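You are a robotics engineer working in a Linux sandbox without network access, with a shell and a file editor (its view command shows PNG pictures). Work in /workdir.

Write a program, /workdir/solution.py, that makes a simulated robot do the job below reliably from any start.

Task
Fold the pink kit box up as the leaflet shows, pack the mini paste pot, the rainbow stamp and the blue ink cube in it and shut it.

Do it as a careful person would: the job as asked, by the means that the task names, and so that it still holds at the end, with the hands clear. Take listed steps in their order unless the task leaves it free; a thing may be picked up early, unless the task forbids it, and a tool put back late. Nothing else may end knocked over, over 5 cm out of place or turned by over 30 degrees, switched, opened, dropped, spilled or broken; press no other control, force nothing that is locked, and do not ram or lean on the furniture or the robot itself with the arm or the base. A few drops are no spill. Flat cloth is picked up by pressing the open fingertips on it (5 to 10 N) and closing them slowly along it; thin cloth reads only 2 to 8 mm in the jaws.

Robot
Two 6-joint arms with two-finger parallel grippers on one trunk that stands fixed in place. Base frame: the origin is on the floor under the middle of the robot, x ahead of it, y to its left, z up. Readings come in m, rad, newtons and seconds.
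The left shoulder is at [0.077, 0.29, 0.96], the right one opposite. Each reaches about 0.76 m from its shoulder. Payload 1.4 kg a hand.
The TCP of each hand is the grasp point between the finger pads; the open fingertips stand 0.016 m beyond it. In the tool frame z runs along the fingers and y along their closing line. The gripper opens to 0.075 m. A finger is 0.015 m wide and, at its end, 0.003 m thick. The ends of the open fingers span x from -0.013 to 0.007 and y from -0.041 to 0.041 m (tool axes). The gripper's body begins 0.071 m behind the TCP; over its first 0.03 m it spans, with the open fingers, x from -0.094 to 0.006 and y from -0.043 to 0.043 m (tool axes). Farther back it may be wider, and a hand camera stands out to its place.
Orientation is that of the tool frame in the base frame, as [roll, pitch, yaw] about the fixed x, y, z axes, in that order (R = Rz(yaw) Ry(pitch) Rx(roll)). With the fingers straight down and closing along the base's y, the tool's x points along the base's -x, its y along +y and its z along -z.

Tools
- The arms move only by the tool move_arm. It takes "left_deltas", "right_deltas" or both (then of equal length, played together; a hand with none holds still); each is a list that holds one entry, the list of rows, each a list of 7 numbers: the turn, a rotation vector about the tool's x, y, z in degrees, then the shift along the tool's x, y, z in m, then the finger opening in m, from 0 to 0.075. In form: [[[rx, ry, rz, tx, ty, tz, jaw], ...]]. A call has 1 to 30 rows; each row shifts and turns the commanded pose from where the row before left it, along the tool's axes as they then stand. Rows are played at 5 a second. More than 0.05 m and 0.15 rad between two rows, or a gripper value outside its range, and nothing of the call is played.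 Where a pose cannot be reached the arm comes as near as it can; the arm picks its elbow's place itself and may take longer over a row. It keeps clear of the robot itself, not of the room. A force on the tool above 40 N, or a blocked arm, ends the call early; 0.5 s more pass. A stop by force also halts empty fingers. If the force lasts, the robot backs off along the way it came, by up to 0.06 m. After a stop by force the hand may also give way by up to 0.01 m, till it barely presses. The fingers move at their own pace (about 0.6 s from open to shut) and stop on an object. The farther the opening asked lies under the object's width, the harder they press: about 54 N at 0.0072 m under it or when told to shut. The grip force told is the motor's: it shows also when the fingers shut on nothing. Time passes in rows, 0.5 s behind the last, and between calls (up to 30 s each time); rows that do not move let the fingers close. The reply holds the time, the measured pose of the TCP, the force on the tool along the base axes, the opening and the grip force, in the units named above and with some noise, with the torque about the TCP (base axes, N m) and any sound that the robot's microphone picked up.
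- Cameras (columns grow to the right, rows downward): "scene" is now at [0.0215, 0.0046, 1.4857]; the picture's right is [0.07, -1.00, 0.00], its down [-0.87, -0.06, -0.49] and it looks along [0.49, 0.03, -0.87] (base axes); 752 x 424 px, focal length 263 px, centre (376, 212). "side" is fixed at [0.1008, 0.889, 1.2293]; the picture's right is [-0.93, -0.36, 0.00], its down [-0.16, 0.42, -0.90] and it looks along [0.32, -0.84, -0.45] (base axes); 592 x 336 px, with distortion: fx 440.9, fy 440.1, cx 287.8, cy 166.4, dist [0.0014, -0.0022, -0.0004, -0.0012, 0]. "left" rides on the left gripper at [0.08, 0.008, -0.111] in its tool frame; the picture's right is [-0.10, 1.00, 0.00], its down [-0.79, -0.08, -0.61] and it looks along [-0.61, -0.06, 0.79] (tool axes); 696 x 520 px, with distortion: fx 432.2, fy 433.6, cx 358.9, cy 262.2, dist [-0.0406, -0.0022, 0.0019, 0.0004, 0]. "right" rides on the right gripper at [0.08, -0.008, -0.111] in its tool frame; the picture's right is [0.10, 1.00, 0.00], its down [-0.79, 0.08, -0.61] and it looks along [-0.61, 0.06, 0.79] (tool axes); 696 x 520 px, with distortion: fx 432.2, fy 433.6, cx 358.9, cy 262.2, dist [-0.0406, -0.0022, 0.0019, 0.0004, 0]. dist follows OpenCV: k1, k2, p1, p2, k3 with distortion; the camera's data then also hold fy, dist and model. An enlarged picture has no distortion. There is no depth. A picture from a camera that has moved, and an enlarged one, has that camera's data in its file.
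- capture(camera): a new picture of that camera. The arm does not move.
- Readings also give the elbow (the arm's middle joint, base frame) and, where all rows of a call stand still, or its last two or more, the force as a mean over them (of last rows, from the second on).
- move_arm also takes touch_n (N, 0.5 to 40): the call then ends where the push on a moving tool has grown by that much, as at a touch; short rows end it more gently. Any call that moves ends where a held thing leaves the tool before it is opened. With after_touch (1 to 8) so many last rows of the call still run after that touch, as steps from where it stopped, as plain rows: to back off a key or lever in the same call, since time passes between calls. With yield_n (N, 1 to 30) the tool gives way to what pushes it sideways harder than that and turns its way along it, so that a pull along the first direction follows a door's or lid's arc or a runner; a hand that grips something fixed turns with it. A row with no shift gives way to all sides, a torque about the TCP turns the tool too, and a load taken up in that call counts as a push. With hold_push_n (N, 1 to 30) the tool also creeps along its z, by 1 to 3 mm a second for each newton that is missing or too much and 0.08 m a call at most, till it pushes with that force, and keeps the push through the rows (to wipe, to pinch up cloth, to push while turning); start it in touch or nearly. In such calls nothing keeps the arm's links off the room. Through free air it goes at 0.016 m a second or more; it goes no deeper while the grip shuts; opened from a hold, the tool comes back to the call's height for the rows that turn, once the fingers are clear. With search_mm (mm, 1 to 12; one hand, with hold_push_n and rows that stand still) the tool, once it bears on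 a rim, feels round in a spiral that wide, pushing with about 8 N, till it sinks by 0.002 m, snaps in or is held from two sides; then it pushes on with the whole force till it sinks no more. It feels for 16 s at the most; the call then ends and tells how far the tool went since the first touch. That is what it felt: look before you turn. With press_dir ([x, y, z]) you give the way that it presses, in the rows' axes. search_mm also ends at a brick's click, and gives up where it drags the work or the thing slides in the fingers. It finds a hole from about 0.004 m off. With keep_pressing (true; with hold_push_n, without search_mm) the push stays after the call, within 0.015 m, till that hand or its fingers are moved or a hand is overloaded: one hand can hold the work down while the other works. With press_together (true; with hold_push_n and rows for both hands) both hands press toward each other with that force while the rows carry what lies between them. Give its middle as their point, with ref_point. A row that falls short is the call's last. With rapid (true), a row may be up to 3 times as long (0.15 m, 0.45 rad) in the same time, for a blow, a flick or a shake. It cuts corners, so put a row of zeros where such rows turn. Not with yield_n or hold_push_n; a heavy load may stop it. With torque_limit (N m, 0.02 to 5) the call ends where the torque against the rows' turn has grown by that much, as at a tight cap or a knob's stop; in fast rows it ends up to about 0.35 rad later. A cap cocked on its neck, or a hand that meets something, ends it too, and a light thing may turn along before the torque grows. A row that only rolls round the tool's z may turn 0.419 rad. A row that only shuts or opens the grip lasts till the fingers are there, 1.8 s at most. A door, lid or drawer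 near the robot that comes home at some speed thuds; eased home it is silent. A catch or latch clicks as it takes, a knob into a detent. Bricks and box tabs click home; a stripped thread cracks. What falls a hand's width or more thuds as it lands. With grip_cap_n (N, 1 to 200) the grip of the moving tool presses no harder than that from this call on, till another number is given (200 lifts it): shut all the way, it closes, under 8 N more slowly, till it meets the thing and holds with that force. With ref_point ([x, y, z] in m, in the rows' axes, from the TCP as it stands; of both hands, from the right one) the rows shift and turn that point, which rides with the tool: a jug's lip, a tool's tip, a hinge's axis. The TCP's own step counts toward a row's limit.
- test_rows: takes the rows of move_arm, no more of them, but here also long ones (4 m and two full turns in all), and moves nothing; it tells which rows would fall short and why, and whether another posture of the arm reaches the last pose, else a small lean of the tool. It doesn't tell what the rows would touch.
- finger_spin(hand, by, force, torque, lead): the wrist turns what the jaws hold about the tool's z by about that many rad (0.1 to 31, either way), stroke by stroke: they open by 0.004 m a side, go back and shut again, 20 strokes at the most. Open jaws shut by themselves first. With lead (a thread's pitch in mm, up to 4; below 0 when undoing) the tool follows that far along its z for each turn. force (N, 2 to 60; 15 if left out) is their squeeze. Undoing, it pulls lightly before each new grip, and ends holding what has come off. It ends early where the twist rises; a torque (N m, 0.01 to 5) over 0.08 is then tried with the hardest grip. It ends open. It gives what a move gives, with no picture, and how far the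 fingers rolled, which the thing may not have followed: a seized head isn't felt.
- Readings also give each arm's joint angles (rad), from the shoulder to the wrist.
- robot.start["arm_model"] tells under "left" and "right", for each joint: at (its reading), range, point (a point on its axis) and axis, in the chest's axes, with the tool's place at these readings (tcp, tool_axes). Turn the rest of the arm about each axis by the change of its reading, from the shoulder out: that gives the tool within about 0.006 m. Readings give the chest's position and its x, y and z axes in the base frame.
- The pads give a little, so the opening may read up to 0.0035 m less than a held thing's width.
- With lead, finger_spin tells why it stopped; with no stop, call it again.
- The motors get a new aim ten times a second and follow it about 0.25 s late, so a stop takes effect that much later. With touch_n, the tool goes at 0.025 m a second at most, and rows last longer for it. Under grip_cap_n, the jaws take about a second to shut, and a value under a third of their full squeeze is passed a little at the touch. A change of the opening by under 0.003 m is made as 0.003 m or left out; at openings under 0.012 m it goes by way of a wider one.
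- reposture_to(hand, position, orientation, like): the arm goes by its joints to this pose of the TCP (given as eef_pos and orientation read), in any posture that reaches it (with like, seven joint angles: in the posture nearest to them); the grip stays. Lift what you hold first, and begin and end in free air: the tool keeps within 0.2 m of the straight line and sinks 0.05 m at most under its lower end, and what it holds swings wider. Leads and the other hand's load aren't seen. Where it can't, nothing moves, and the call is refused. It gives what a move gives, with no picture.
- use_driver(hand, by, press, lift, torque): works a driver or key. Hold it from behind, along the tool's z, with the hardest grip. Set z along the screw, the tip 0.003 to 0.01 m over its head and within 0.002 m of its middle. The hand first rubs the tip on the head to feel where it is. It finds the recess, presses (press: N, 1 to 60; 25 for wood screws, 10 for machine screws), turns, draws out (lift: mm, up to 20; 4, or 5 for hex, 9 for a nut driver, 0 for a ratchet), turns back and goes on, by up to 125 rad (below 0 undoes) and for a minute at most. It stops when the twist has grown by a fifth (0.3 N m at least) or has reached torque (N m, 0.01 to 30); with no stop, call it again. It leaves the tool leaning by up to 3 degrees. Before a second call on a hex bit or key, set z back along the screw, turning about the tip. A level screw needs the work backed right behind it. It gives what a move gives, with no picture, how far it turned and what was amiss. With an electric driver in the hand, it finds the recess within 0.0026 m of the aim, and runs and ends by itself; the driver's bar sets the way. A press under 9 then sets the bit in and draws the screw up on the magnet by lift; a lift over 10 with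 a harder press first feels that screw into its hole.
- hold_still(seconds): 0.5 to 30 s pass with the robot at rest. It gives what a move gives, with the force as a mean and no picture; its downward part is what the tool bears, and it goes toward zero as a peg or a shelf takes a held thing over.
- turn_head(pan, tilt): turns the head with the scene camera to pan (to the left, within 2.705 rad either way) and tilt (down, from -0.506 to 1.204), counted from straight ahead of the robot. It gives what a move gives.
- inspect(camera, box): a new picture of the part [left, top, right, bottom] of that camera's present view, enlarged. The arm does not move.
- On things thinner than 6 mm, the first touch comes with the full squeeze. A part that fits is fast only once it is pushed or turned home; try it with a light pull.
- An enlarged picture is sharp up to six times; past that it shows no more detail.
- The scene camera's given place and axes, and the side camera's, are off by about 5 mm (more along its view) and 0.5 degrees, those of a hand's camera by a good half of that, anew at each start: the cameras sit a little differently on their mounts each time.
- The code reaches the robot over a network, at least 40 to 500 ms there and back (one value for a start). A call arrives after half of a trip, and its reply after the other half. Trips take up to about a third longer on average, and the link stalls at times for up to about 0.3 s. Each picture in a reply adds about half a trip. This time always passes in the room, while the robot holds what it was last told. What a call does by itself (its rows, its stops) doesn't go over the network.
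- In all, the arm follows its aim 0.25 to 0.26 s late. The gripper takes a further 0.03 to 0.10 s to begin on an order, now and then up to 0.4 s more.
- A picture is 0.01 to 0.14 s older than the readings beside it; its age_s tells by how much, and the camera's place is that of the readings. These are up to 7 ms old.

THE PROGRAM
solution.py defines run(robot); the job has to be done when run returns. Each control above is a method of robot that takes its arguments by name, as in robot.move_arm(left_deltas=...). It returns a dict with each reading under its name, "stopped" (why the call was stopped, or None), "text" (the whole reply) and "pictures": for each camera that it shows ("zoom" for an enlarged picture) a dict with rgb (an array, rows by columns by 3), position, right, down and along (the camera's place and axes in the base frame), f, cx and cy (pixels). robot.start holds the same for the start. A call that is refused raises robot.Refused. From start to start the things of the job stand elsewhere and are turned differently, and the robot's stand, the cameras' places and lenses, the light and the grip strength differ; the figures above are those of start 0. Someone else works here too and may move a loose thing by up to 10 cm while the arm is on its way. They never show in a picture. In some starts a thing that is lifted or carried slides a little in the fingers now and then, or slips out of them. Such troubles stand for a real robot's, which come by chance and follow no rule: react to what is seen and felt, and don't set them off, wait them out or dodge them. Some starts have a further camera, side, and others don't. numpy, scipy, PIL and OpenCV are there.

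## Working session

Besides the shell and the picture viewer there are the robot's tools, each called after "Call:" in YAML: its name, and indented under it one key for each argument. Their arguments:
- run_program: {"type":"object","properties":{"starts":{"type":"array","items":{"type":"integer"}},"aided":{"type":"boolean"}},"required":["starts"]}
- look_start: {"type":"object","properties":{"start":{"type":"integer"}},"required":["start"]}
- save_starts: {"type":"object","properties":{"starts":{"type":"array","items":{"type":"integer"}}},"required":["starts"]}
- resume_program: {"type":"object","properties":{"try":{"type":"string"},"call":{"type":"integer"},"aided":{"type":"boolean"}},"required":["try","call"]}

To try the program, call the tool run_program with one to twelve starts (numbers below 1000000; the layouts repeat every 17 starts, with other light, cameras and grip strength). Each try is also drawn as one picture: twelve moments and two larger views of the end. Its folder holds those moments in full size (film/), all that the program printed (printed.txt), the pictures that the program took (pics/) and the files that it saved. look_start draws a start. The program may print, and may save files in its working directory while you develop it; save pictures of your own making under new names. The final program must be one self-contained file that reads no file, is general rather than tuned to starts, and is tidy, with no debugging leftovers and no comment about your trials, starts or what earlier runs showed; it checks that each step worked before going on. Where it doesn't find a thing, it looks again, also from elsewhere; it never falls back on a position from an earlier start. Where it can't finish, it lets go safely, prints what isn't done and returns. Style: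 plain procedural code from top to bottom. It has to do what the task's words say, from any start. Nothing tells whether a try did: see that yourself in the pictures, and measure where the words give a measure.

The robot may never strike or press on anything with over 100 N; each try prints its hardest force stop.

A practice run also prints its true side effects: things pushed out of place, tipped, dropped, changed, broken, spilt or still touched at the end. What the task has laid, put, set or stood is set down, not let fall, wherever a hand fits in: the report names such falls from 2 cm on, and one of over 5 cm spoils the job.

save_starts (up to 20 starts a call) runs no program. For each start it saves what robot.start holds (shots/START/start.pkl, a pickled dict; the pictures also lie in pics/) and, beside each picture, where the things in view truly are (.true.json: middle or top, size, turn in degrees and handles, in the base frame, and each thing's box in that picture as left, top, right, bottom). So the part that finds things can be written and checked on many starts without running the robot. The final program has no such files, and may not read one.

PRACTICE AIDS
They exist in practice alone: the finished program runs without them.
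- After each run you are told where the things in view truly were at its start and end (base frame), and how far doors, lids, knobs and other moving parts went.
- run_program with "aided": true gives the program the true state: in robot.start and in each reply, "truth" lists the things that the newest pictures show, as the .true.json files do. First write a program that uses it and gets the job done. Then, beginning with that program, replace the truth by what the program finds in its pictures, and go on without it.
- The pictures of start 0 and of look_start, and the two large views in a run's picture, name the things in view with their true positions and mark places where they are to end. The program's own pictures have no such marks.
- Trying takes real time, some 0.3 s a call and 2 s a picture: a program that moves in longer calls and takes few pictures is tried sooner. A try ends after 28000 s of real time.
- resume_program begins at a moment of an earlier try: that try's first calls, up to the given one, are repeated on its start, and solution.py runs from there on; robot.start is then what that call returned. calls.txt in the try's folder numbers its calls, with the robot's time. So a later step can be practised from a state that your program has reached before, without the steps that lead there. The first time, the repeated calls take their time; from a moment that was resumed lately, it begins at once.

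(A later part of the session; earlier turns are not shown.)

View /tmp/sc0.png

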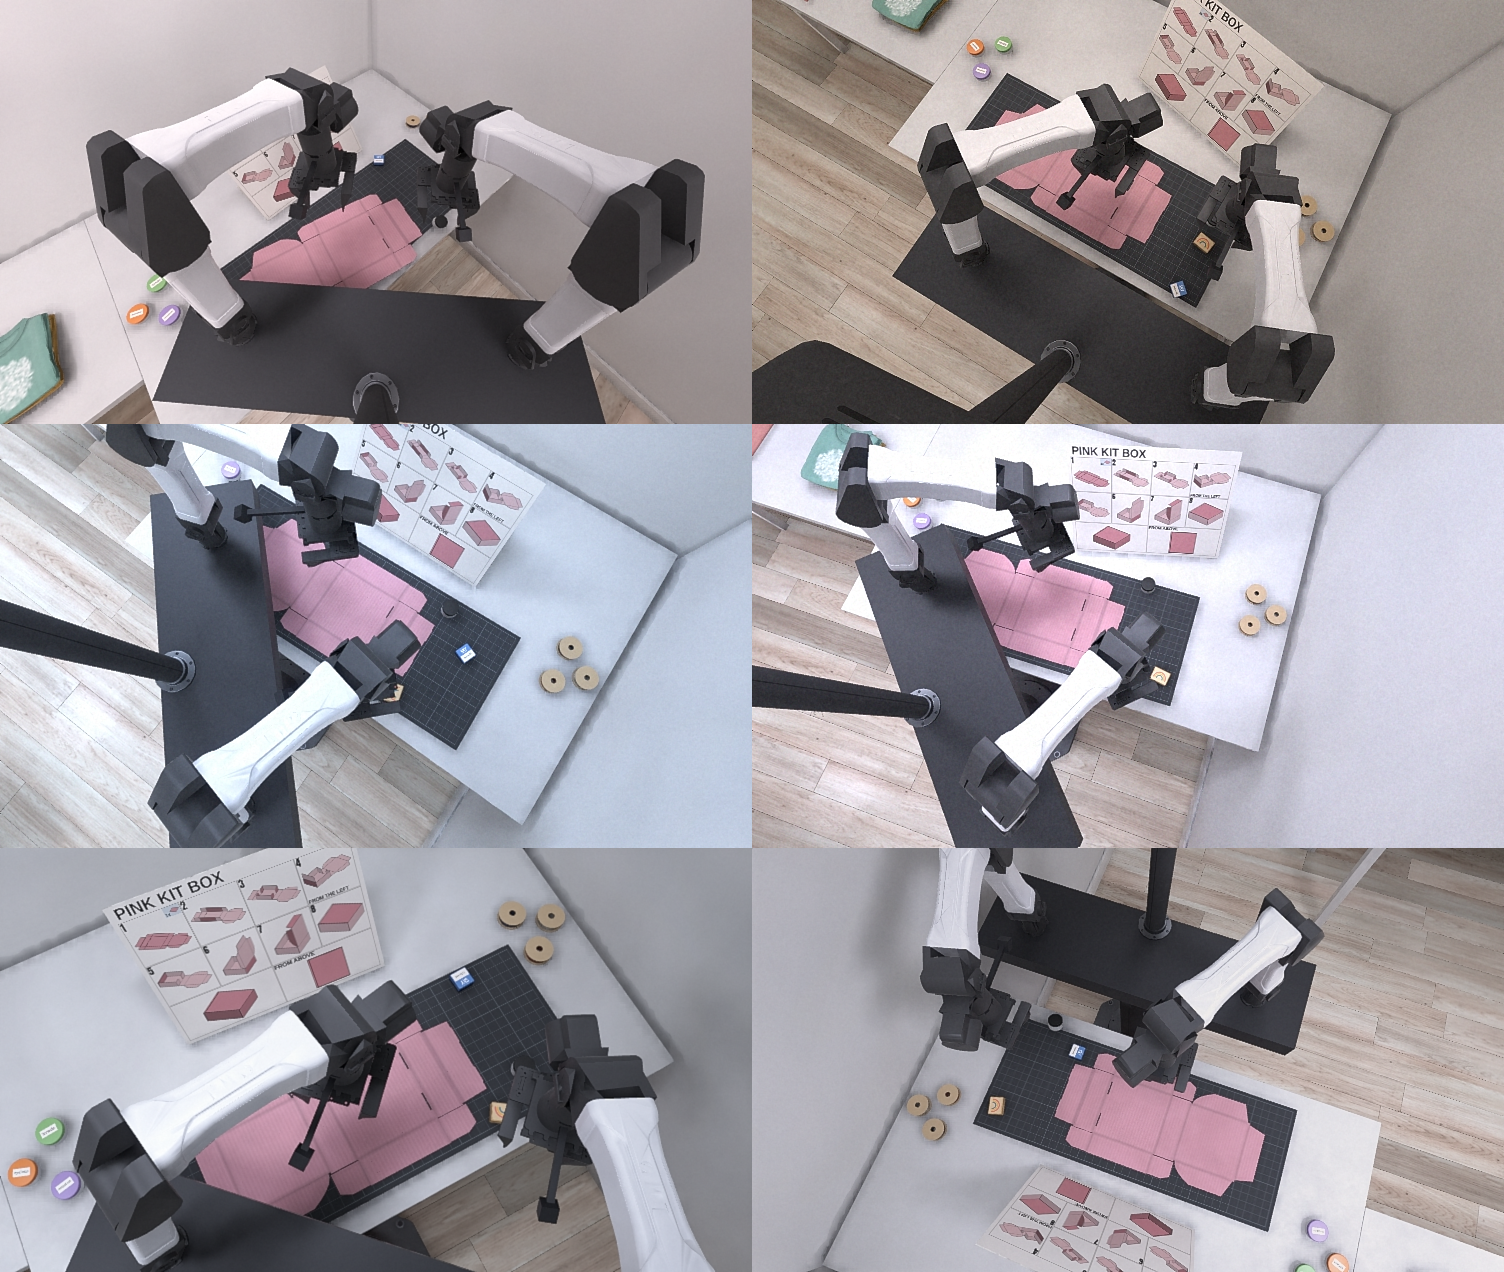

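View /tmp/sc1.png

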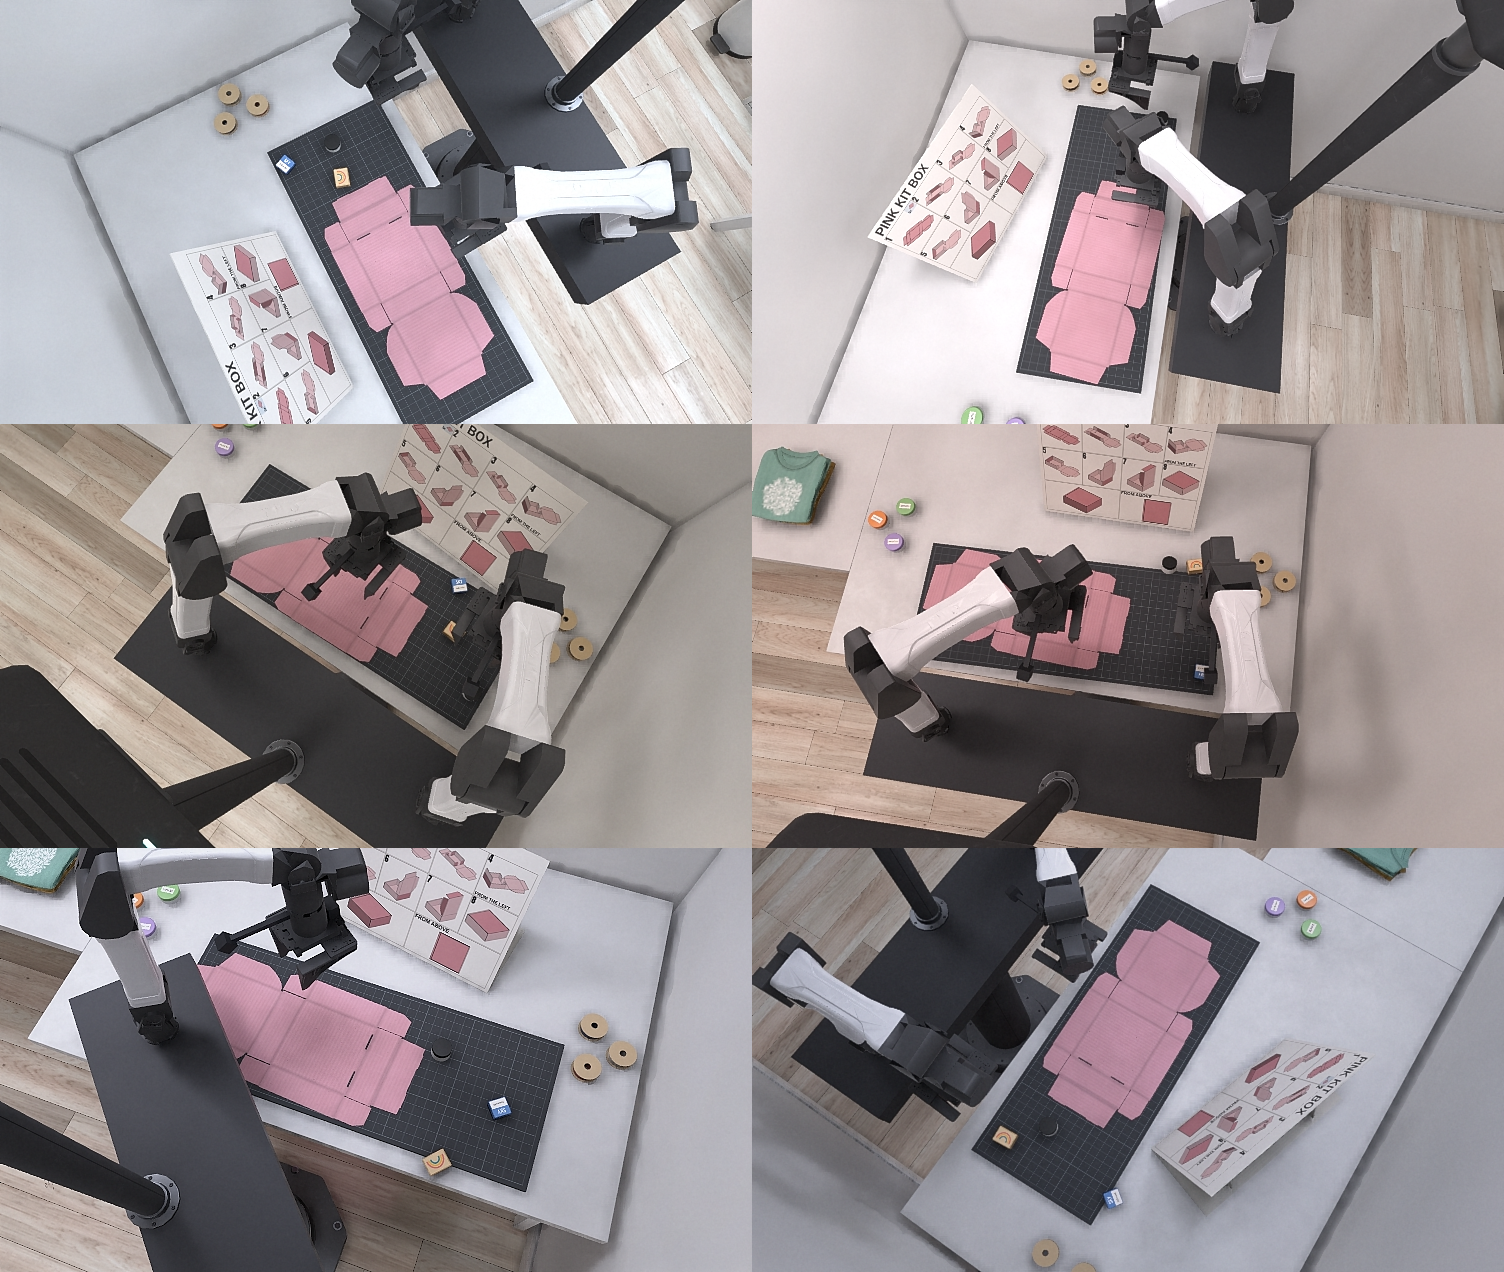

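View /tmp/sc2.png

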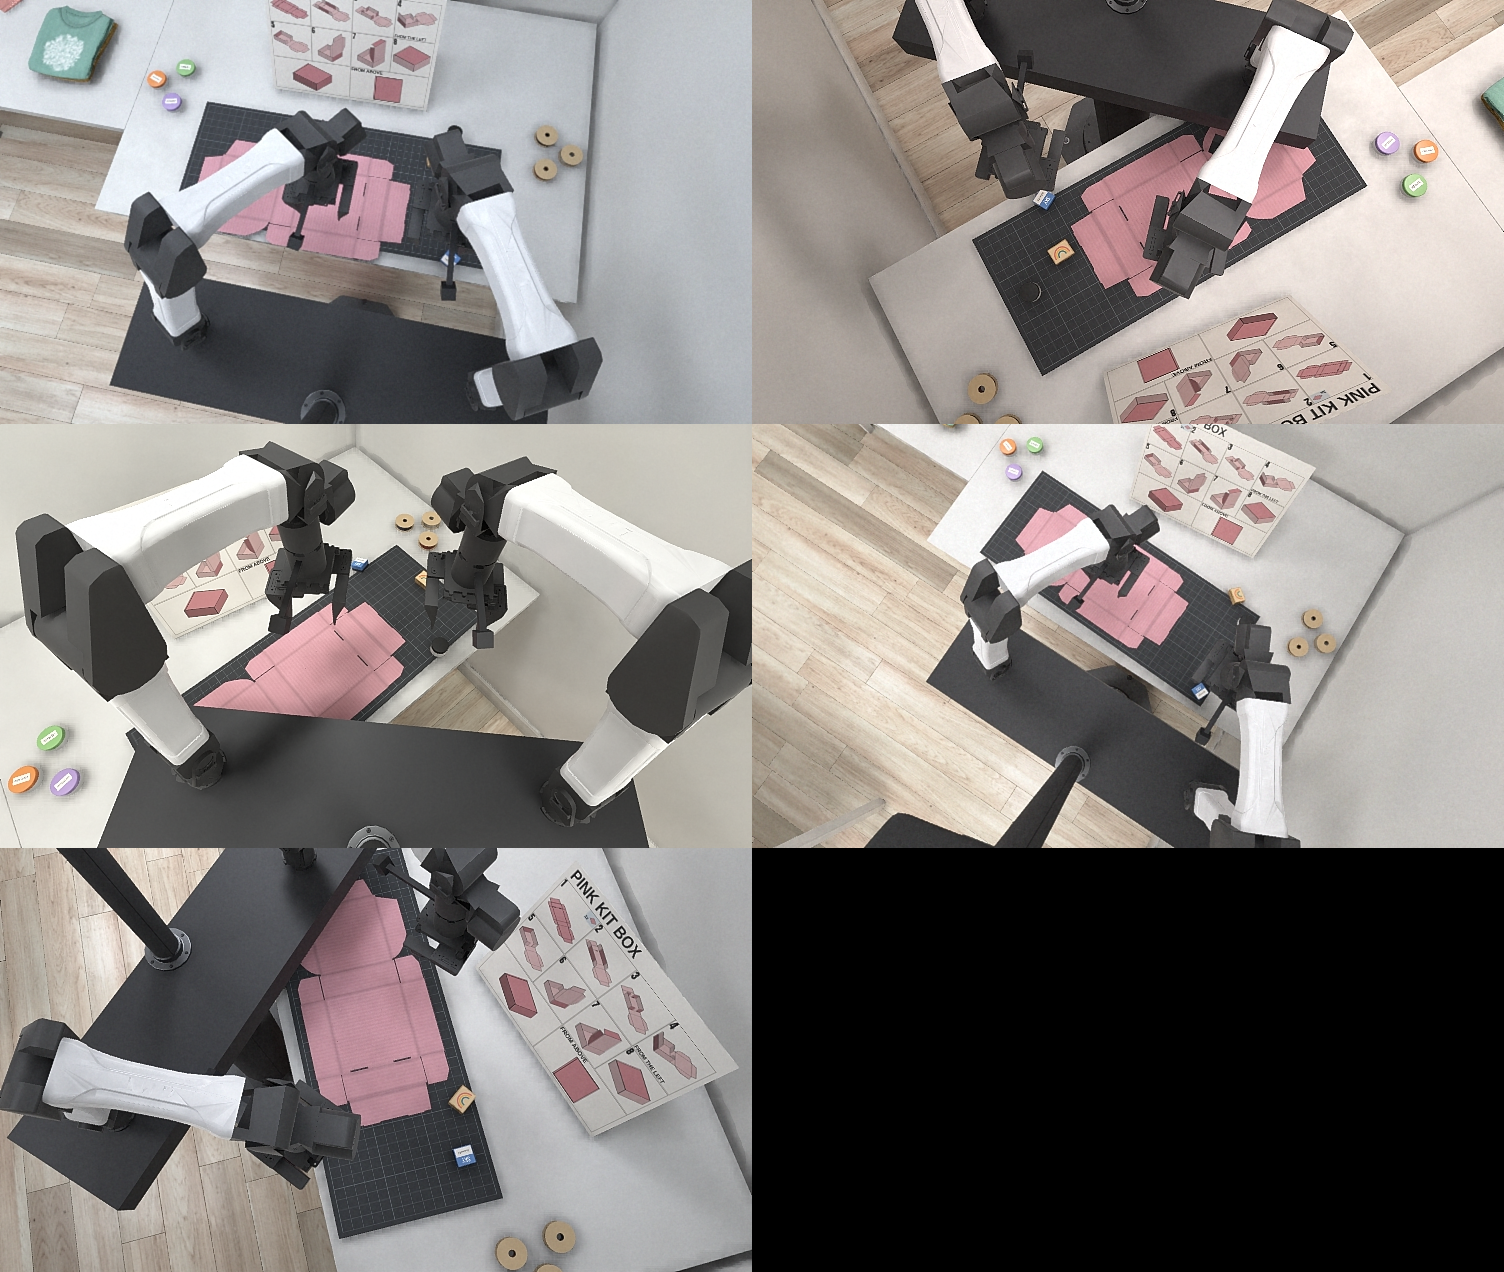

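```bash
cd /workdir; python3 -c "
import pickle,numpy as np
np.set_printoptions(precision=3,suppress=True,linewidth=200)
for s in range(17):
    d=pickle.load(open(f'shots/{s}/start.pkl','rb'))
    p=d['pictures']
    print(s,list(p),'scene',p['scene']['position'],p['scene']['along'],p['scene']['f'],p['scene']['rgb'].shape,'dist' in p['scene'],d['head pan, tilt'], 'hand f',p['left']['f'],p['left']['rgb'].shape, d['chest position'])
    print('    ',d['left_eef_pos'],d['left_orientation'],d['right_eef_pos'],d['right_orientation'], p['side']['position'] if 'side' in p else None)
"
```

```text
0 ['scene', 'right', 'left', 'side'] scene [0.021 0.005 1.486] [ 0.489  0.033 -0.872] 263.2 (424, 752, 3) False [0.068, 1.058] hand f 432.2 (520, 696, 3) [-0.0, -0.0001, 0.96]
     [0.3068, 0.1326, 0.9872] [-3.126, 0.005, 3.14] [0.3084, -0.1263, 0.9516] [3.129, 0.003, -3.136] [0.101 0.889 1.229]Traceback (most recent call last):
  File "<string>", line 7, in <module>
    print(s,list(p),'scene',p['scene']['position'],p['scene']['along'],p['scene']['f'],p['scene']['rgb'].shape,'dist' in p['scene'],d['head pan, tilt'], 'hand f',p['left']['f'],p['left']['rgb'].shape, d['chest position'])
                                                                                                                                    ~^^^^^^^^^^^^^^^^^^
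KeyError: 'head pan, tilt'
```

```bash
cd /workdir; python3 -c "
import pickle,numpy as np
np.set_printoptions(precision=3,suppress=True,linewidth=200)
for s in range(17):
    d=pickle.load(open(f'shots/{s}/start.pkl','rb'))
    p=d['pictures']
    print(s,list(p),'scene',p['scene']['position'],p['scene']['along'],p['scene']['f'],p['scene']['rgb'].shape,'dist' in p['scene'],d.get('head pan, tilt'), 'hand f',p['left']['f'],p['left']['rgb'].shape, d['chest position'])
    print('    ',d['left_eef_pos'],d['left_orientation'],d['right_eef_pos'],d['right_orientation'], p['side']['position'] if 'side' in p else None)
    from scipy.spatial.transform import Rotation as Ro
    for h in ['left','right']:
        R=Ro.from_euler('xyz',d[h+'_orientation']).as_matrix()
        print('      cam',h,R.T@(p[h]['position']-d[h+'_eef_pos']),R.T@p[h]['along'],R.T@p[h]['right'])
"
```

```text
0 ['scene', 'right', 'left', 'side'] scene [0.021 0.005 1.486] [ 0.489  0.033 -0.872] 263.2 (424, 752, 3) False [0.068, 1.058] hand f 432.2 (520, 696, 3) [-0.0, -0.0001, 0.96]
     [0.3068, 0.1326, 0.9872] [-3.126, 0.005, 3.14] [0.3084, -0.1263, 0.9516] [3.129, 0.003, -3.136] [0.101 0.889 1.229]
      cam left [ 0.08   0.008 -0.112] [-0.611 -0.06   0.789] [-0.097  0.995  0.   ]
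      cam right [ 0.081 -0.008 -0.111] [-0.611  0.059  0.79 ] [0.098 0.995 0.001]
1 ['scene', 'right', 'left', 'side'] scene [ 0.129 -0.066  1.753] [ 0.2    0.111 -0.974] 380.7 (424, 752, 3) False None hand f 432.2 (520, 696, 3) [0.0, -0.0001, 0.9601]
     [0.3182, 0.1006, 0.9735] [-3.124, 0.007, 3.136] [0.3497, -0.1724, 0.9516] [3.136, -0.021, -3.137] [0.192 1.288 1.403]
      cam left [ 0.081  0.008 -0.111] [-0.61 -0.06  0.79] [-0.099  0.995 -0.001]
      cam right [ 0.08  -0.008 -0.111] [-0.61  0.06  0.79] [ 0.097  0.995 -0.   ]
2 ['scene', 'right', 'left', 'side'] scene [ 0.361 -0.194  1.712] [ 0.04   0.226 -0.973] 401.3 (424, 752, 3) False None hand f 432.2 (520, 696, 3) [0.0, -0.0, 0.96]
     [0.287, 0.1698, 0.9927] [-3.128, 0.002, 3.141] [0.3142, -0.1098, 0.9507] [3.126, 0.0, -3.138] [0.115 0.876 1.074]
      cam left [ 0.08   0.009 -0.112] [-0.61 -0.06  0.79] [-0.098  0.995  0.   ]
      cam right [ 0.08  -0.009 -0.111] [-0.61  0.06  0.79] [ 0.097  0.995 -0.   ]
3 ['scene', 'right', 'left', 'side'] scene [ 0.363 -0.265  1.783] [ 0.111  0.222 -0.969] 390.0 (424, 752, 3) False None hand f 432.2 (520, 696, 3) [0.0, -0.0, 0.96]
     [0.3418, 0.196, 0.9504] [3.124, -0.012, 3.14] [0.363, -0.156, 0.9509] [3.13, 0.005, 3.141] [-0.15   1.254  1.222]
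      cam left [ 0.08   0.007 -0.112] [-0.608 -0.06   0.792] [-0.097  0.995  0.   ]
      cam right [ 0.08  -0.007 -0.111] [-0.609  0.06   0.791] [ 0.097  0.995 -0.   ]
4 ['scene', 'right', 'left', 'side'] scene [ 0.19  -0.004  1.749] [ 0.271  0.085 -0.959] 548.2 (424, 752, 3) False None hand f 432.2 (520, 696, 3) [-0.0001, -0.0001, 0.96]
     [0.3212, 0.103, 0.9728] [3.14, 0.017, 3.14] [0.3492, -0.1843, 0.9506] [3.128, 0.007, -3.14] [0.03  0.816 1.06 ]
      cam left [ 0.08   0.007 -0.111] [-0.609 -0.06   0.791] [-0.097  0.995  0.   ]
      cam right [ 0.08  -0.008 -0.111] [-0.608  0.061  0.791] [ 0.099  0.995 -0.001]
5 ['scene', 'right', 'left', 'side'] scene [0.559 0.135 1.78 ] [-0.239 -0.085 -0.967] 389.3 (424, 752, 3) False None hand f 432.2 (520, 696, 3) [0.0002, -0.0, 0.96]
     [0.3095, 0.1308, 0.983] [3.138, 0.012, 3.138] [0.3364, -0.2078, 0.984] [3.127, 0.009, -3.14] [-0.142  1.188  1.282]
      cam left [ 0.08   0.008 -0.112] [-0.609 -0.06   0.791] [-0.097  0.995  0.   ]
      cam right [ 0.08  -0.007 -0.111] [-0.607  0.059  0.792] [0.098 0.995 0.   ]
6 ['scene', 'right', 'left', 'side'] scene [0.542 0.168 1.775] [-0.073 -0.136 -0.988] 416.9 (424, 752, 3) False None hand f 432.2 (520, 696, 3) [0.0001, -0.0, 0.96]
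     [0.3072, 0.1313, 1.0061] [-3.121, 0.011, 3.138] [0.296, -0.155, 1.019] [3.122, 0.009, -3.141] [0.157 0.905 1.171]
      cam left [ 0.081  0.007 -0.112] [-0.61 -0.06  0.79] [-0.097  0.995 -0.   ]
      cam right [ 0.079 -0.007 -0.111] [-0.609  0.059  0.791] [0.096 0.995 0.   ]
7 ['scene', 'right', 'left', 'side'] scene [0.281 0.375 1.76 ] [ 0.056 -0.304 -0.951] 371.8 (424, 752, 3) False None hand f 432.2 (520, 696, 3) [-0.0001, -0.0001, 0.96]
     [0.2691, 0.0436, 0.9524] [-3.125, 0.002, 3.136] [0.3273, -0.2195, 0.9514] [3.129, 0.004, -3.14] [0.114 1.307 1.091]
      cam left [ 0.08   0.008 -0.111] [-0.61 -0.06  0.79] [-0.097  0.995  0.001]
      cam right [ 0.08  -0.008 -0.111] [-0.609  0.059  0.791] [0.097 0.995 0.001]
8 ['scene', 'right', 'left', 'side'] scene [ 0.137 -0.114  1.753] [ 0.16   0.108 -0.981] 416.3 (424, 752, 3) False None hand f 432.2 (520, 696, 3) [-0.0001, 0.0, 0.96]
     [0.3263, 0.0704, 0.953] [-3.122, 0.007, 3.134] [0.3432, -0.1961, 0.9516] [3.126, 0.013, -3.141] [-0.003  0.864  1.185]
      cam left [ 0.08   0.007 -0.112] [-0.608 -0.06   0.791] [-0.098  0.995  0.   ]
      cam right [ 0.079 -0.007 -0.111] [-0.607  0.059  0.792] [ 0.096  0.995 -0.   ]
9 ['scene', 'right', 'left', 'side'] scene [ 0.132 -0.128  1.807] [ 0.19   0.03  -0.981] 418.8 (424, 752, 3) False None hand f 432.2 (520, 696, 3) [-0.0, -0.0003, 0.9599]
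     [0.2683, 0.0499, 0.9913] [-3.122, 0.004, 3.136] [0.3086, -0.2465, 0.9714] [3.128, 0.012, -3.141] [0.229 0.968 1.186]
      cam left [ 0.079  0.008 -0.112] [-0.607 -0.059  0.792] [-0.098  0.995 -0.001]
      cam right [ 0.081 -0.008 -0.111] [-0.609  0.06   0.791] [ 0.096  0.995 -0.002]
10 ['scene', 'right', 'left', 'side'] scene [ 0.224 -0.29   1.831] [ 0.165  0.347 -0.923] 582.5 (424, 752, 3) False None hand f 432.2 (520, 696, 3) [-0.0, 0.0, 0.96]
     [0.3177, 0.2328, 0.9912] [-3.126, 0.005, 3.14] [0.2897, -0.4279, 1.0191] [-3.124, 0.005, 3.137] [-0.33   1.268  1.191]
      cam left [ 0.08   0.007 -0.111] [-0.609 -0.057  0.791] [-0.096  0.995 -0.002]
      cam right [ 0.08  -0.007 -0.111] [-0.609  0.06   0.791] [ 0.098  0.995 -0.001]
11 ['scene', 'right', 'left', 'side'] scene [ 0.706 -0.33   2.064] [-0.145  0.22  -0.965] 582.5 (424, 752, 3) False None hand f 432.2 (520, 696, 3) [-0.0001, 0.0002, 0.96]
     [0.2692, 0.0436, 0.9517] [-3.121, 0.003, 3.136] [0.2767, -0.2816, 1.0015] [3.129, 0.009, -3.139] [0.469 1.496 1.572]
      cam left [ 0.081  0.008 -0.111] [-0.61  -0.058  0.791] [-0.096  0.995 -0.001]
      cam right [ 0.08  -0.008 -0.111] [-0.609  0.06   0.791] [ 0.098  0.995 -0.001]
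12 ['scene', 'right', 'left', 'side'] scene [ 0.142 -0.074  1.772] [ 0.249  0.05  -0.967] 420.9 (424, 752, 3) False None hand f 432.2 (520, 696, 3) [0.0, -0.0002, 0.9599]
     [0.3275, 0.0774, 0.9518] [3.141, 0.012, 3.14] [0.2957, -0.155, 1.0086] [3.126, 0.005, -3.14] [0.22  0.964 1.162]
      cam left [ 0.081  0.007 -0.112] [-0.609 -0.061  0.791] [-0.099  0.995  0.   ]
      cam right [ 0.079 -0.007 -0.111] [-0.608  0.06   0.792] [ 0.097  0.995 -0.001]
13 ['scene', 'right', 'left', 'side'] scene [0.533 0.142 1.723] [-0.167 -0.043 -0.985] 465.3 (424, 752, 3) False None hand f 432.2 (520, 696, 3) [-0.0001, 0.0001, 0.96]
     [0.3841, 0.2189, 0.9506] [-3.135, 0.011, -3.141] [0.3278, -0.0718, 0.9504] [-3.14, 0.012, -3.138] [-0.011  0.127  2.061]
      cam left [ 0.08   0.007 -0.111] [-0.607 -0.06   0.792] [-0.098  0.995  0.   ]
      cam right [ 0.08  -0.007 -0.111] [-0.608  0.06   0.792] [ 0.098  0.995 -0.   ]
14 ['scene', 'right', 'left', 'side'] scene [0.019 0.006 1.484] [ 0.459  0.045 -0.887] 343.0 (424, 752, 3) False [0.098, 1.091] hand f 432.2 (520, 696, 3) [0.0001, 0.0001, 0.96]
     [0.3057, 0.1363, 0.9791] [-3.126, 0.007, 3.14] [0.3149, -0.1087, 0.9771] [3.124, 0.003, -3.134] [0.266 0.899 1.241]
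      cam left [ 0.08   0.008 -0.112] [-0.608 -0.059  0.792] [-0.097  0.995 -0.001]
      cam right [ 0.081 -0.008 -0.111] [-0.609  0.059  0.791] [ 0.096  0.995 -0.   ]
15 ['scene', 'right', 'left', 'side'] scene [ 0.21  -0.007  1.831] [ 0.107  0.067 -0.992] 373.4 (424, 752, 3) False None hand f 432.2 (520, 696, 3) [-0.0, 0.0, 0.96]
     [0.3644, 0.1573, 0.9517] [3.14, 0.014, 3.14] [0.2836, -0.1754, 0.9952] [3.127, 0.002, -3.14] [0.065 1.021 1.05 ]
      cam left [ 0.081  0.008 -0.111] [-0.608 -0.058  0.792] [-0.097  0.995 -0.001]
      cam right [ 0.08  -0.008 -0.111] [-0.608  0.061  0.791] [ 0.099  0.995 -0.001]
16 ['scene', 'right', 'left', 'side'] scene [ 0.536 -0.189  1.769] [-0.124  0.212 -0.969] 526.0 (424, 752, 3) False None hand f 432.2 (520, 696, 3) [0.0002, -0.0002, 0.96]
     [0.3782, 0.2288, 0.9513] [3.13, 0.014, -3.14] [0.3504, -0.1717, 0.9517] [3.138, -0.023, -3.138] [-0.068  1.207  1.285]
      cam left [ 0.08   0.007 -0.111] [-0.611 -0.059  0.789] [-0.098  0.995 -0.001]
      cam right [ 0.08  -0.008 -0.111] [-0.611  0.061  0.789] [ 0.098  0.995 -0.001]
```

```bash
cd /workdir; cat > solution.py <<'E'
import numpy as np, time, os, sys
from PIL import Image
def run(robot):
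    print(os.getcwd(), os.listdir('.'))
    print([a for a in dir(robot) if not a.startswith('_')])
    r = robot.inspect(camera='scene', box=[470, 10, 750, 300])
    print(r['text'])
    r = robot.inspect(camera='scene', box=[490, 30, 630, 130])
    r = robot.inspect(camera='scene', box=[550, 90, 690, 190])
    r = robot.inspect(camera='scene', box=[600, 170, 740, 270])
    r = robot.inspect(camera='scene', box=[480, 110, 620, 210])
    r = robot.inspect(camera='scene', box=[540, 180, 680, 290])
    r = robot.inspect(camera='scene', box=[270, 20, 470, 160])
    r = robot.inspect(camera='scene', box=[270, 150, 470, 290])
    print(r.keys(), {k:(v if k!='rgb' else v.shape) for k,v in r['pictures']['zoom'].items()})
    print(r['truth'])
E
```

```text
(no output)
```

Call:
run_program:
  starts: [16]
  aided: true

```text
start 16: the program ran to its end; ended at 4 s after 8 calls; force stops 0; side effects: none; picture: runs/002_start16/film.png
truly, at the start (base frame, m): pink kit box middle [0.348, 0.092, 0.739], turned 44.0 degrees; mini paste pot middle [0.38, -0.145, 0.752], turned 137.0 degrees; pink kit box inside top [0.347, 0.093, 0.74], turned 44.0 degrees; rainbow stamp middle [0.579, 0.051, 0.749], turned 80.0 degrees; blue ink cube middle [0.633, -0.044, 0.748], turned -134.0 degrees; pink kit box right back ear middle [0.349, 0.246, 0.739], turned to 0.0 degrees (shut 90.0, open 0.0); pink kit box right side middle [0.425, 0.166, 0.739], turned to -0.0 degrees (shut 90.0, open 0.0); pink kit box left front ear middle [0.348, -0.062, 0.739], turned to -0.0 degrees (shut 90.0, open 0.0); pink kit box back wall middle [0.271, 0.172, 0.739], turned to -0.0 degrees (shut 90.0, open 0.0); black project board middle [0.344, 0.104, 0.734], turned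 -46.0 degrees; pink kit box right lid wing middle [0.265, 0.32, 0.739], turned to 0.0 degrees (shut 90.0, open 0.0); pink kit box inner wall middle [0.463, -0.028, 0.739], turned to -0.0 degrees (shut 90.0, open 0.0); pink kit box lid middle [0.197, 0.25, 0.739], turned to 0.0 degrees (shut 90.0, open 0.0); pink kit box wall top middle [0.444, -0.008, 0.739], turned to -0.0 degrees (shut 90.0, open 0.0); pink kit box right front ear middle [0.502, 0.086, 0.739], turned to -0.0 degrees (shut 90.0, open 0.0); pink kit box front wall middle [0.424, 0.012, 0.739], turned to -0.0 degrees (shut 90.0, open 0.0)
truly, at the end (base frame, m): pink kit box middle [0.348, 0.092, 0.739], turned 44.0 degrees; mini paste pot middle [0.38, -0.145, 0.752], turned 137.0 degrees; pink kit box inside top [0.347, 0.093, 0.74], turned 44.0 degrees; rainbow stamp middle [0.579, 0.051, 0.749], turned 80.0 degrees; blue ink cube middle [0.633, -0.044, 0.748], turned -134.0 degrees; pink kit box right back ear middle [0.349, 0.246, 0.739], turned to 0.0 degrees (shut 90.0, open 0.0); pink kit box right side middle [0.425, 0.166, 0.739], turned to -0.0 degrees (shut 90.0, open 0.0); pink kit box left front ear middle [0.348, -0.062, 0.739], turned to -0.0 degrees (shut 90.0, open 0.0); pink kit box back wall middle [0.271, 0.172, 0.739], turned to -0.0 degrees (shut 90.0, open 0.0); black project board middle [0.344, 0.104, 0.734], turned -46.0 degrees; pink kit box right lid wing middle [0.265, 0.32, 0.739], turned to 0.0 degrees (shut 90.0, open 0.0); pink kit box inner wall middle [0.463, -0.028, 0.739], turned to -0.0 degrees (shut 90.0, open 0.0); pink kit box lid middle [0.197, 0.25, 0.739], turned to 0.0 degrees (shut 90.0, open 0.0); pink kit box wall top middle [0.444, -0.008, 0.739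], turned to -0.0 degrees (shut 90.0, open 0.0); pink kit box right front ear middle [0.502, 0.086, 0.739], turned to -0.0 degrees (shut 90.0, open 0.0); pink kit box front wall middle [0.424, 0.012, 0.739], turned to -0.0 degrees (shut 90.0, open 0.0)
truly, parts that move: pink kit box right back ear turns from 90 (shut) to 0 (open) degrees: 0 at the start, 0 to 0 on the way, 0 at the end; pink kit box right side turns from 90 (shut) to 0 (open) degrees: -0 at the start, -0 to -0 on the way, -0 at the end; pink kit box left front ear turns from 90 (shut) to 0 (open) degrees: -0 at the start, -0 to -0 on the way, -0 at the end; pink kit box back wall turns from 90 (shut) to 0 (open) degrees: -0 at the start, -0 to -0 on the way, -0 at the end; pink kit box right lid wing turns from 90 (shut) to 0 (open) degrees: 0 at the start, 0 to 0 on the way, 0 at the end; pink kit box inner wall turns from 90 (shut) to 0 (open) degrees: -0 at the start, -0 to -0 on the way, -0 at the end; pink kit box lid turns from 90 (shut) to 0 (open) degrees: 0 at the start, 0 to 0 on the way, 0 at the end; pink kit box wall top turns from 90 (shut) to 0 (open) degrees: -0 at the start, -0 to -0 on the way, -0 at the end
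 {'name': 'rainbow stamp', 'centre': [0.579, 0.051, 0.749], 'size': [0.045, 0.035, 0.022], 'yaw': 80.0, 'tilt': 0, 'foot_top_z': [0.738, 0.76]}, {'name': 'blue ink cube', 'centre': [0.633, -0.044, 0.748], 'size': [0.035, 0.035, 0.02], 'yaw': -134.0, 'tilt': 0, 'foot_top_z': [0.738, 0.758]}, {'name': 'pink kit box right back ear', 'centre': [0.349, 0.246, 0.739], 'handles': [[0.331, 0.258, 0.739]], 'moves': 'turns', 'axis': [0.72, 0.69, 0.0], 'pivot': [0.369, 0.226, 0.739], 'now': 0.0, 'shut_open': [90.0, 0.0]}, {'name': 'pink kit box right side', 'centre': [0.425, 0.166, 0.739], 'moves': 'turns', 'axis': [0.69, -0.72, 0.0], 'pivot': [0.406, 0.148, 0.739], 'now': -0.0, 'shut_open': [90.0, 0.0]}, {'name': 'pink kit box left front ear', 'centre': [0.348, -0.062, 0.739], 'handles': [[0.371, -0.071, 0.739]], 'moves': 'turns', 'axis': [-0.72, -0.69, 0.0], 'pivot': [0.327, -0.041, 0.739], 'now': -0.0, 'shut_open': [90.0, 0.0]}, {'name': 'pink kit box back wall', 'centre': [0.271, 0.172, 0.739], 'moves': 'turns', 'axis': [0.72, 0.69, 0.0], 'pivot': [0.289, 0.153, 0.739], 'now': -0.0, 'shut_open': [90.0, 0.0]}, {'name': 'black project board', 'centre': [0.344, 0.104, 0.734], 'size': [0.8, 0.32, 0.008], 'yaw': -46.0, 'tilt': 0, 'foot_top_z': [0.73, 0.738]}, {'name': 'pink kit box right lid wing', 'centre': [0.265, 0.32, 0.739], 'handles': [[0.269, 0.34, 0.739]], 'moves': 'turns', 'axis': [0.69, -0.72, 0.0], 'pivot': [0.253, 0.303, 0.739], 'now': 0.0, 'shut_open': [90.0, 0.0]}, {'name': 'pink kit box inner wall', 'centre': [0.463, -0.028, 0.739], 'handles': [[0.475, -0.041, 0.739]], 'moves': 'turns', 'axis': [-0.72, -0.69, 0.0], 'pivot': [0.445, -0.01, 0.739], 'now': -0.0, 'shut_open': [90.0, 0.0]}, {'name': 'pink kit box lid', 'centre': [0.197, 0.25, 0.739], 'moves': 'turns', 'axis':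 [0.72, 0.69, 0.0], 'pivot': [0.253, 0.191, 0.739], 'now': 0.0, 'shut_open': [90.0, 0.0]}, {'name': 'pink kit box wall top', 'centre': [0.444, -0.008, 0.739], 'moves': 'turns', 'axis': [-0.72, -0.69, 0.0], 'pivot': [0.442, -0.006, 0.739], 'now': -0.0, 'shut_open': [90.0, 0.0]}, {'name': 'pink kit box right front ear', 'centre': [0.502, 0.086, 0.739], 'handles': [[0.515, 0.066, 0.739]], 'moves': 'turns', 'axis': [-0.72, -0.69, 0.0], 'pivot': [0.482, 0.107, 0.739], 'now': -0.0, 'shut_open': [90.0, 0.0]}, {'name': 'pink kit box front wall', 'centre': [0.424, 0.012, 0.739], 'moves': 'turns', 'axis': [-0.72, -0.69, 0.0], 'pivot': [0.406, 0.031, 0.739], 'now': -0.0, 'shut_open': [90.0, 0.0]}]
```

```bash
cd /workdir; ls -R runs | head -60; cat runs/002_start16/calls.txt; head -c 3000 runs/002_start16/printed.txt
```

```text
runs:
002_start16

runs/002_start16:
calls.txt
film
film.png
pics
printed.txt
solution.py

runs/002_start16/film:
00_0s.png
01_0s.png
02_0s.png
03_0s.png
04_0s.png
05_0s.png
06_4s.png
07_4s.png
08_4s.png
09_4s.png
10_4s.png
11_4s.png

runs/002_start16/pics:
000_left.json
000_left.png
000_right.json
000_right.png
000_scene.json
000_scene.png
000_side.json
000_side.png
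001_zoom.json
001_zoom.png
002_zoom.json
002_zoom.png
003_zoom.json
003_zoom.png
004_zoom.json
004_zoom.png
005_zoom.json
005_zoom.png
006_zoom.json
006_zoom.png
007_zoom.json
007_zoom.png
008_zoom.json
008_zoom.png
1 0.2 s inspect
2 0.7 s inspect
3 1.2 s inspect
4 1.7 s inspect
5 2.1 s inspect
6 2.6 s inspect
7 3.1 s inspect
8 3.6 s inspect
/workdir/runs/002_start16 ['.link', 'solution.py', 'printed.txt', 'pics']
['Refused', 'start']
1.46 times; it has an f, cx and cy of its own
dict_keys(['stopped', 'text', '3.03 times; it has an f, cx and cy of its own', 'truth', 'pictures']) {'position': array([ 0.5356, -0.1891,  1.7688]), 'right': array([0.8633, 0.5047, 0.    ]), 'down': array([ 0.4892, -0.8368, -0.2459]), 'along': array([-0.1241,  0.2123, -0.9693]), 'f': 1593.2, 'cx': 394.2, 'cy': 187.8, 'age_s': 0.087, 'rgb': (424, 752, 3)}
[{'name': 'pink kit box', 'centre': [0.348, 0.092, 0.739], 'size': [0.162, 0.169, 0.002], 'yaw': 44.0, 'tilt': 0, 'foot_top_z': [0.738, 0.74]}, {'name': 'mini paste pot', 'centre': [0.38, -0.145, 0.752], 'size': [0.04, 0.04, 0.028], 'yaw': 137.0, 'tilt': 0, 'foot_top_z': [0.738, 0.766]}, {'name': 'pink kit box inside', 'top': [0.347, 0.093, 0.74], 'size': [0.136, 0.136], 'yaw': 44.0}, {'name': 'rainbow stamp', 'centre': [0.579, 0.051, 0.749], 'size': [0.045, 0.035, 0.022], 'yaw': 80.0, 'tilt': 0, 'foot_top_z': [0.738, 0.76]}, {'name': 'blue ink cube', 'centre': [0.633, -0.044, 0.748], 'size': [0.035, 0.035, 0.02], 'yaw': -134.0, 'tilt': 0, 'foot_top_z': [0.738, 0.758]}, {'name': 'pink kit box right back ear', 'centre': [0.349, 0.246, 0.739], 'handles': [[0.331, 0.258, 0.739]], 'moves': 'turns', 'axis': [0.72, 0.69, 0.0], 'pivot': [0.369, 0.226, 0.739], 'now': 0.0, 'shut_open': [90.0, 0.0]}, {'name': 'pink kit box right side', 'centre': [0.425,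 0.166, 0.739], 'moves': 'turns', 'axis': [0.69, -0.72, 0.0], 'pivot': [0.406, 0.148, 0.739], 'now': -0.0, 'shut_open': [90.0, 0.0]}, {'name': 'pink kit box left front ear', 'centre': [0.348, -0.062, 0.739], 'handles': [[0.371, -0.071, 0.739]], 'moves': 'turns', 'axis': [-0.72, -0.69, 0.0], 'pivot': [0.327, -0.041, 0.739], 'now': -0.0, 'shut_open': [90.0, 0.0]}, {'name': 'pink kit box back wall', 'centre': [0.271, 0.172, 0.739], 'moves': 'turns', 'axis': [0.72, 0.69, 0.0], 'pivot': [0.289, 0.153, 0.739], 'now': -0.0, 'shut_open': [90.0, 0.0]}, {'name': 'black project board', 'centre': [0.344, 0.104, 0.734], 'size': [0.8, 0.32, 0.008], 'yaw': -46.0, 'tilt': 0, 'foot_top_z': [0.73, 0.738]}, {'name': 'pink kit box right lid wing', 'centre': [0.265, 0.32, 0.739], 'handles': [[0.269, 0.34, 0.739]], 'moves': 'turns', 'axis': [0.69, -0.72, 0.0], 'pivot': [0.253, 0.303, 0.739], 'now': 0.0, 'shut_open': [90.0, 0.0]}, {'name': 'pink kit box inner wall', 'centre': [0.463, -0.028, 0.739], 'handles': [[0.475, -0.041, 0.739]], 'moves': 'turns', 'axis': [-0.72, -0.69, 0.0], 'pivot': [0.445, -0.01, 0.739], 'now': -0.0, 'shut_open': [90.0, 0.0]}, {'name': 'pink kit box lid', 'centre': [0.197, 0.25, 0.739], 'moves': 'turns', 'axis': [0.72, 0.69, 0.0], 'pivot': [0.253, 0.191, 0.739], 'now': 0.0, 'shut_open': [90.0, 0.0]}, {'name': 'pink kit box wall top', 'centre': [0.444, -0.008, 0.739], 'moves': 'turns', 'axis': [-0.72, -0.69, 0.0], 'pivot': [0.442, -0.006, 0.739], 'now': -0.0, 'shut_open': [90.0, 0.0]}, {'name': 'pink kit box right fr
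```

View /workdir/runs/002_start16/film.png

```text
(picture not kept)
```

```bash
cd /workdir; python3 -c "
from PIL import Image
ims=[Image.open(f'runs/002_start16/pics/00{i}_zoom.png') for i in range(2,7)]
import cv2,numpy as np,json
# mosaic in scene pixel coords x4.2
S=4.5
out=np.zeros((int(300*S),int(290*S),3),np.uint8)
for i in [1,2,3,4,5,6]:
    im=cv2.imread(f'runs/002_start16/pics/00{i}_zoom.png'); j=json.load(open(f'runs/002_start16/pics/00{i}_zoom.json'))
    k=526.0/j['f']
    M=np.array([[k*S,0,(376-j['cx']*k-460)*S],[0,k*S,(212-j['cy']*k)*S]])
    w=cv2.warpAffine(im,M,out.shape[1::-1],flags=cv2.INTER_CUBIC); m=cv2.warpAffine(np.ones(im.shape[:2],np.uint8),M,out.shape[1::-1],flags=cv2.INTER_NEAREST)>0
    m=cv2.erode(m.astype(np.uint8),np.ones((5,5)))>0
    out[m]=w[m]
src=np.float32([[(575-460)*S,20*S],[(738-460)*S,219*S],[(591-460)*S,288*S],[(478-460)*S,119*S]])
dst=np.float32([[0,0],[1400,0],[1400,1050],[0,1050]])
cv2.imwrite('/tmp/leaf.png',cv2.warpPerspective(out,cv2.getPerspectiveTransform(src,dst),(1400,1050),flags=cv2.INTER_CUBIC))
"
```

```text
(no output)
```

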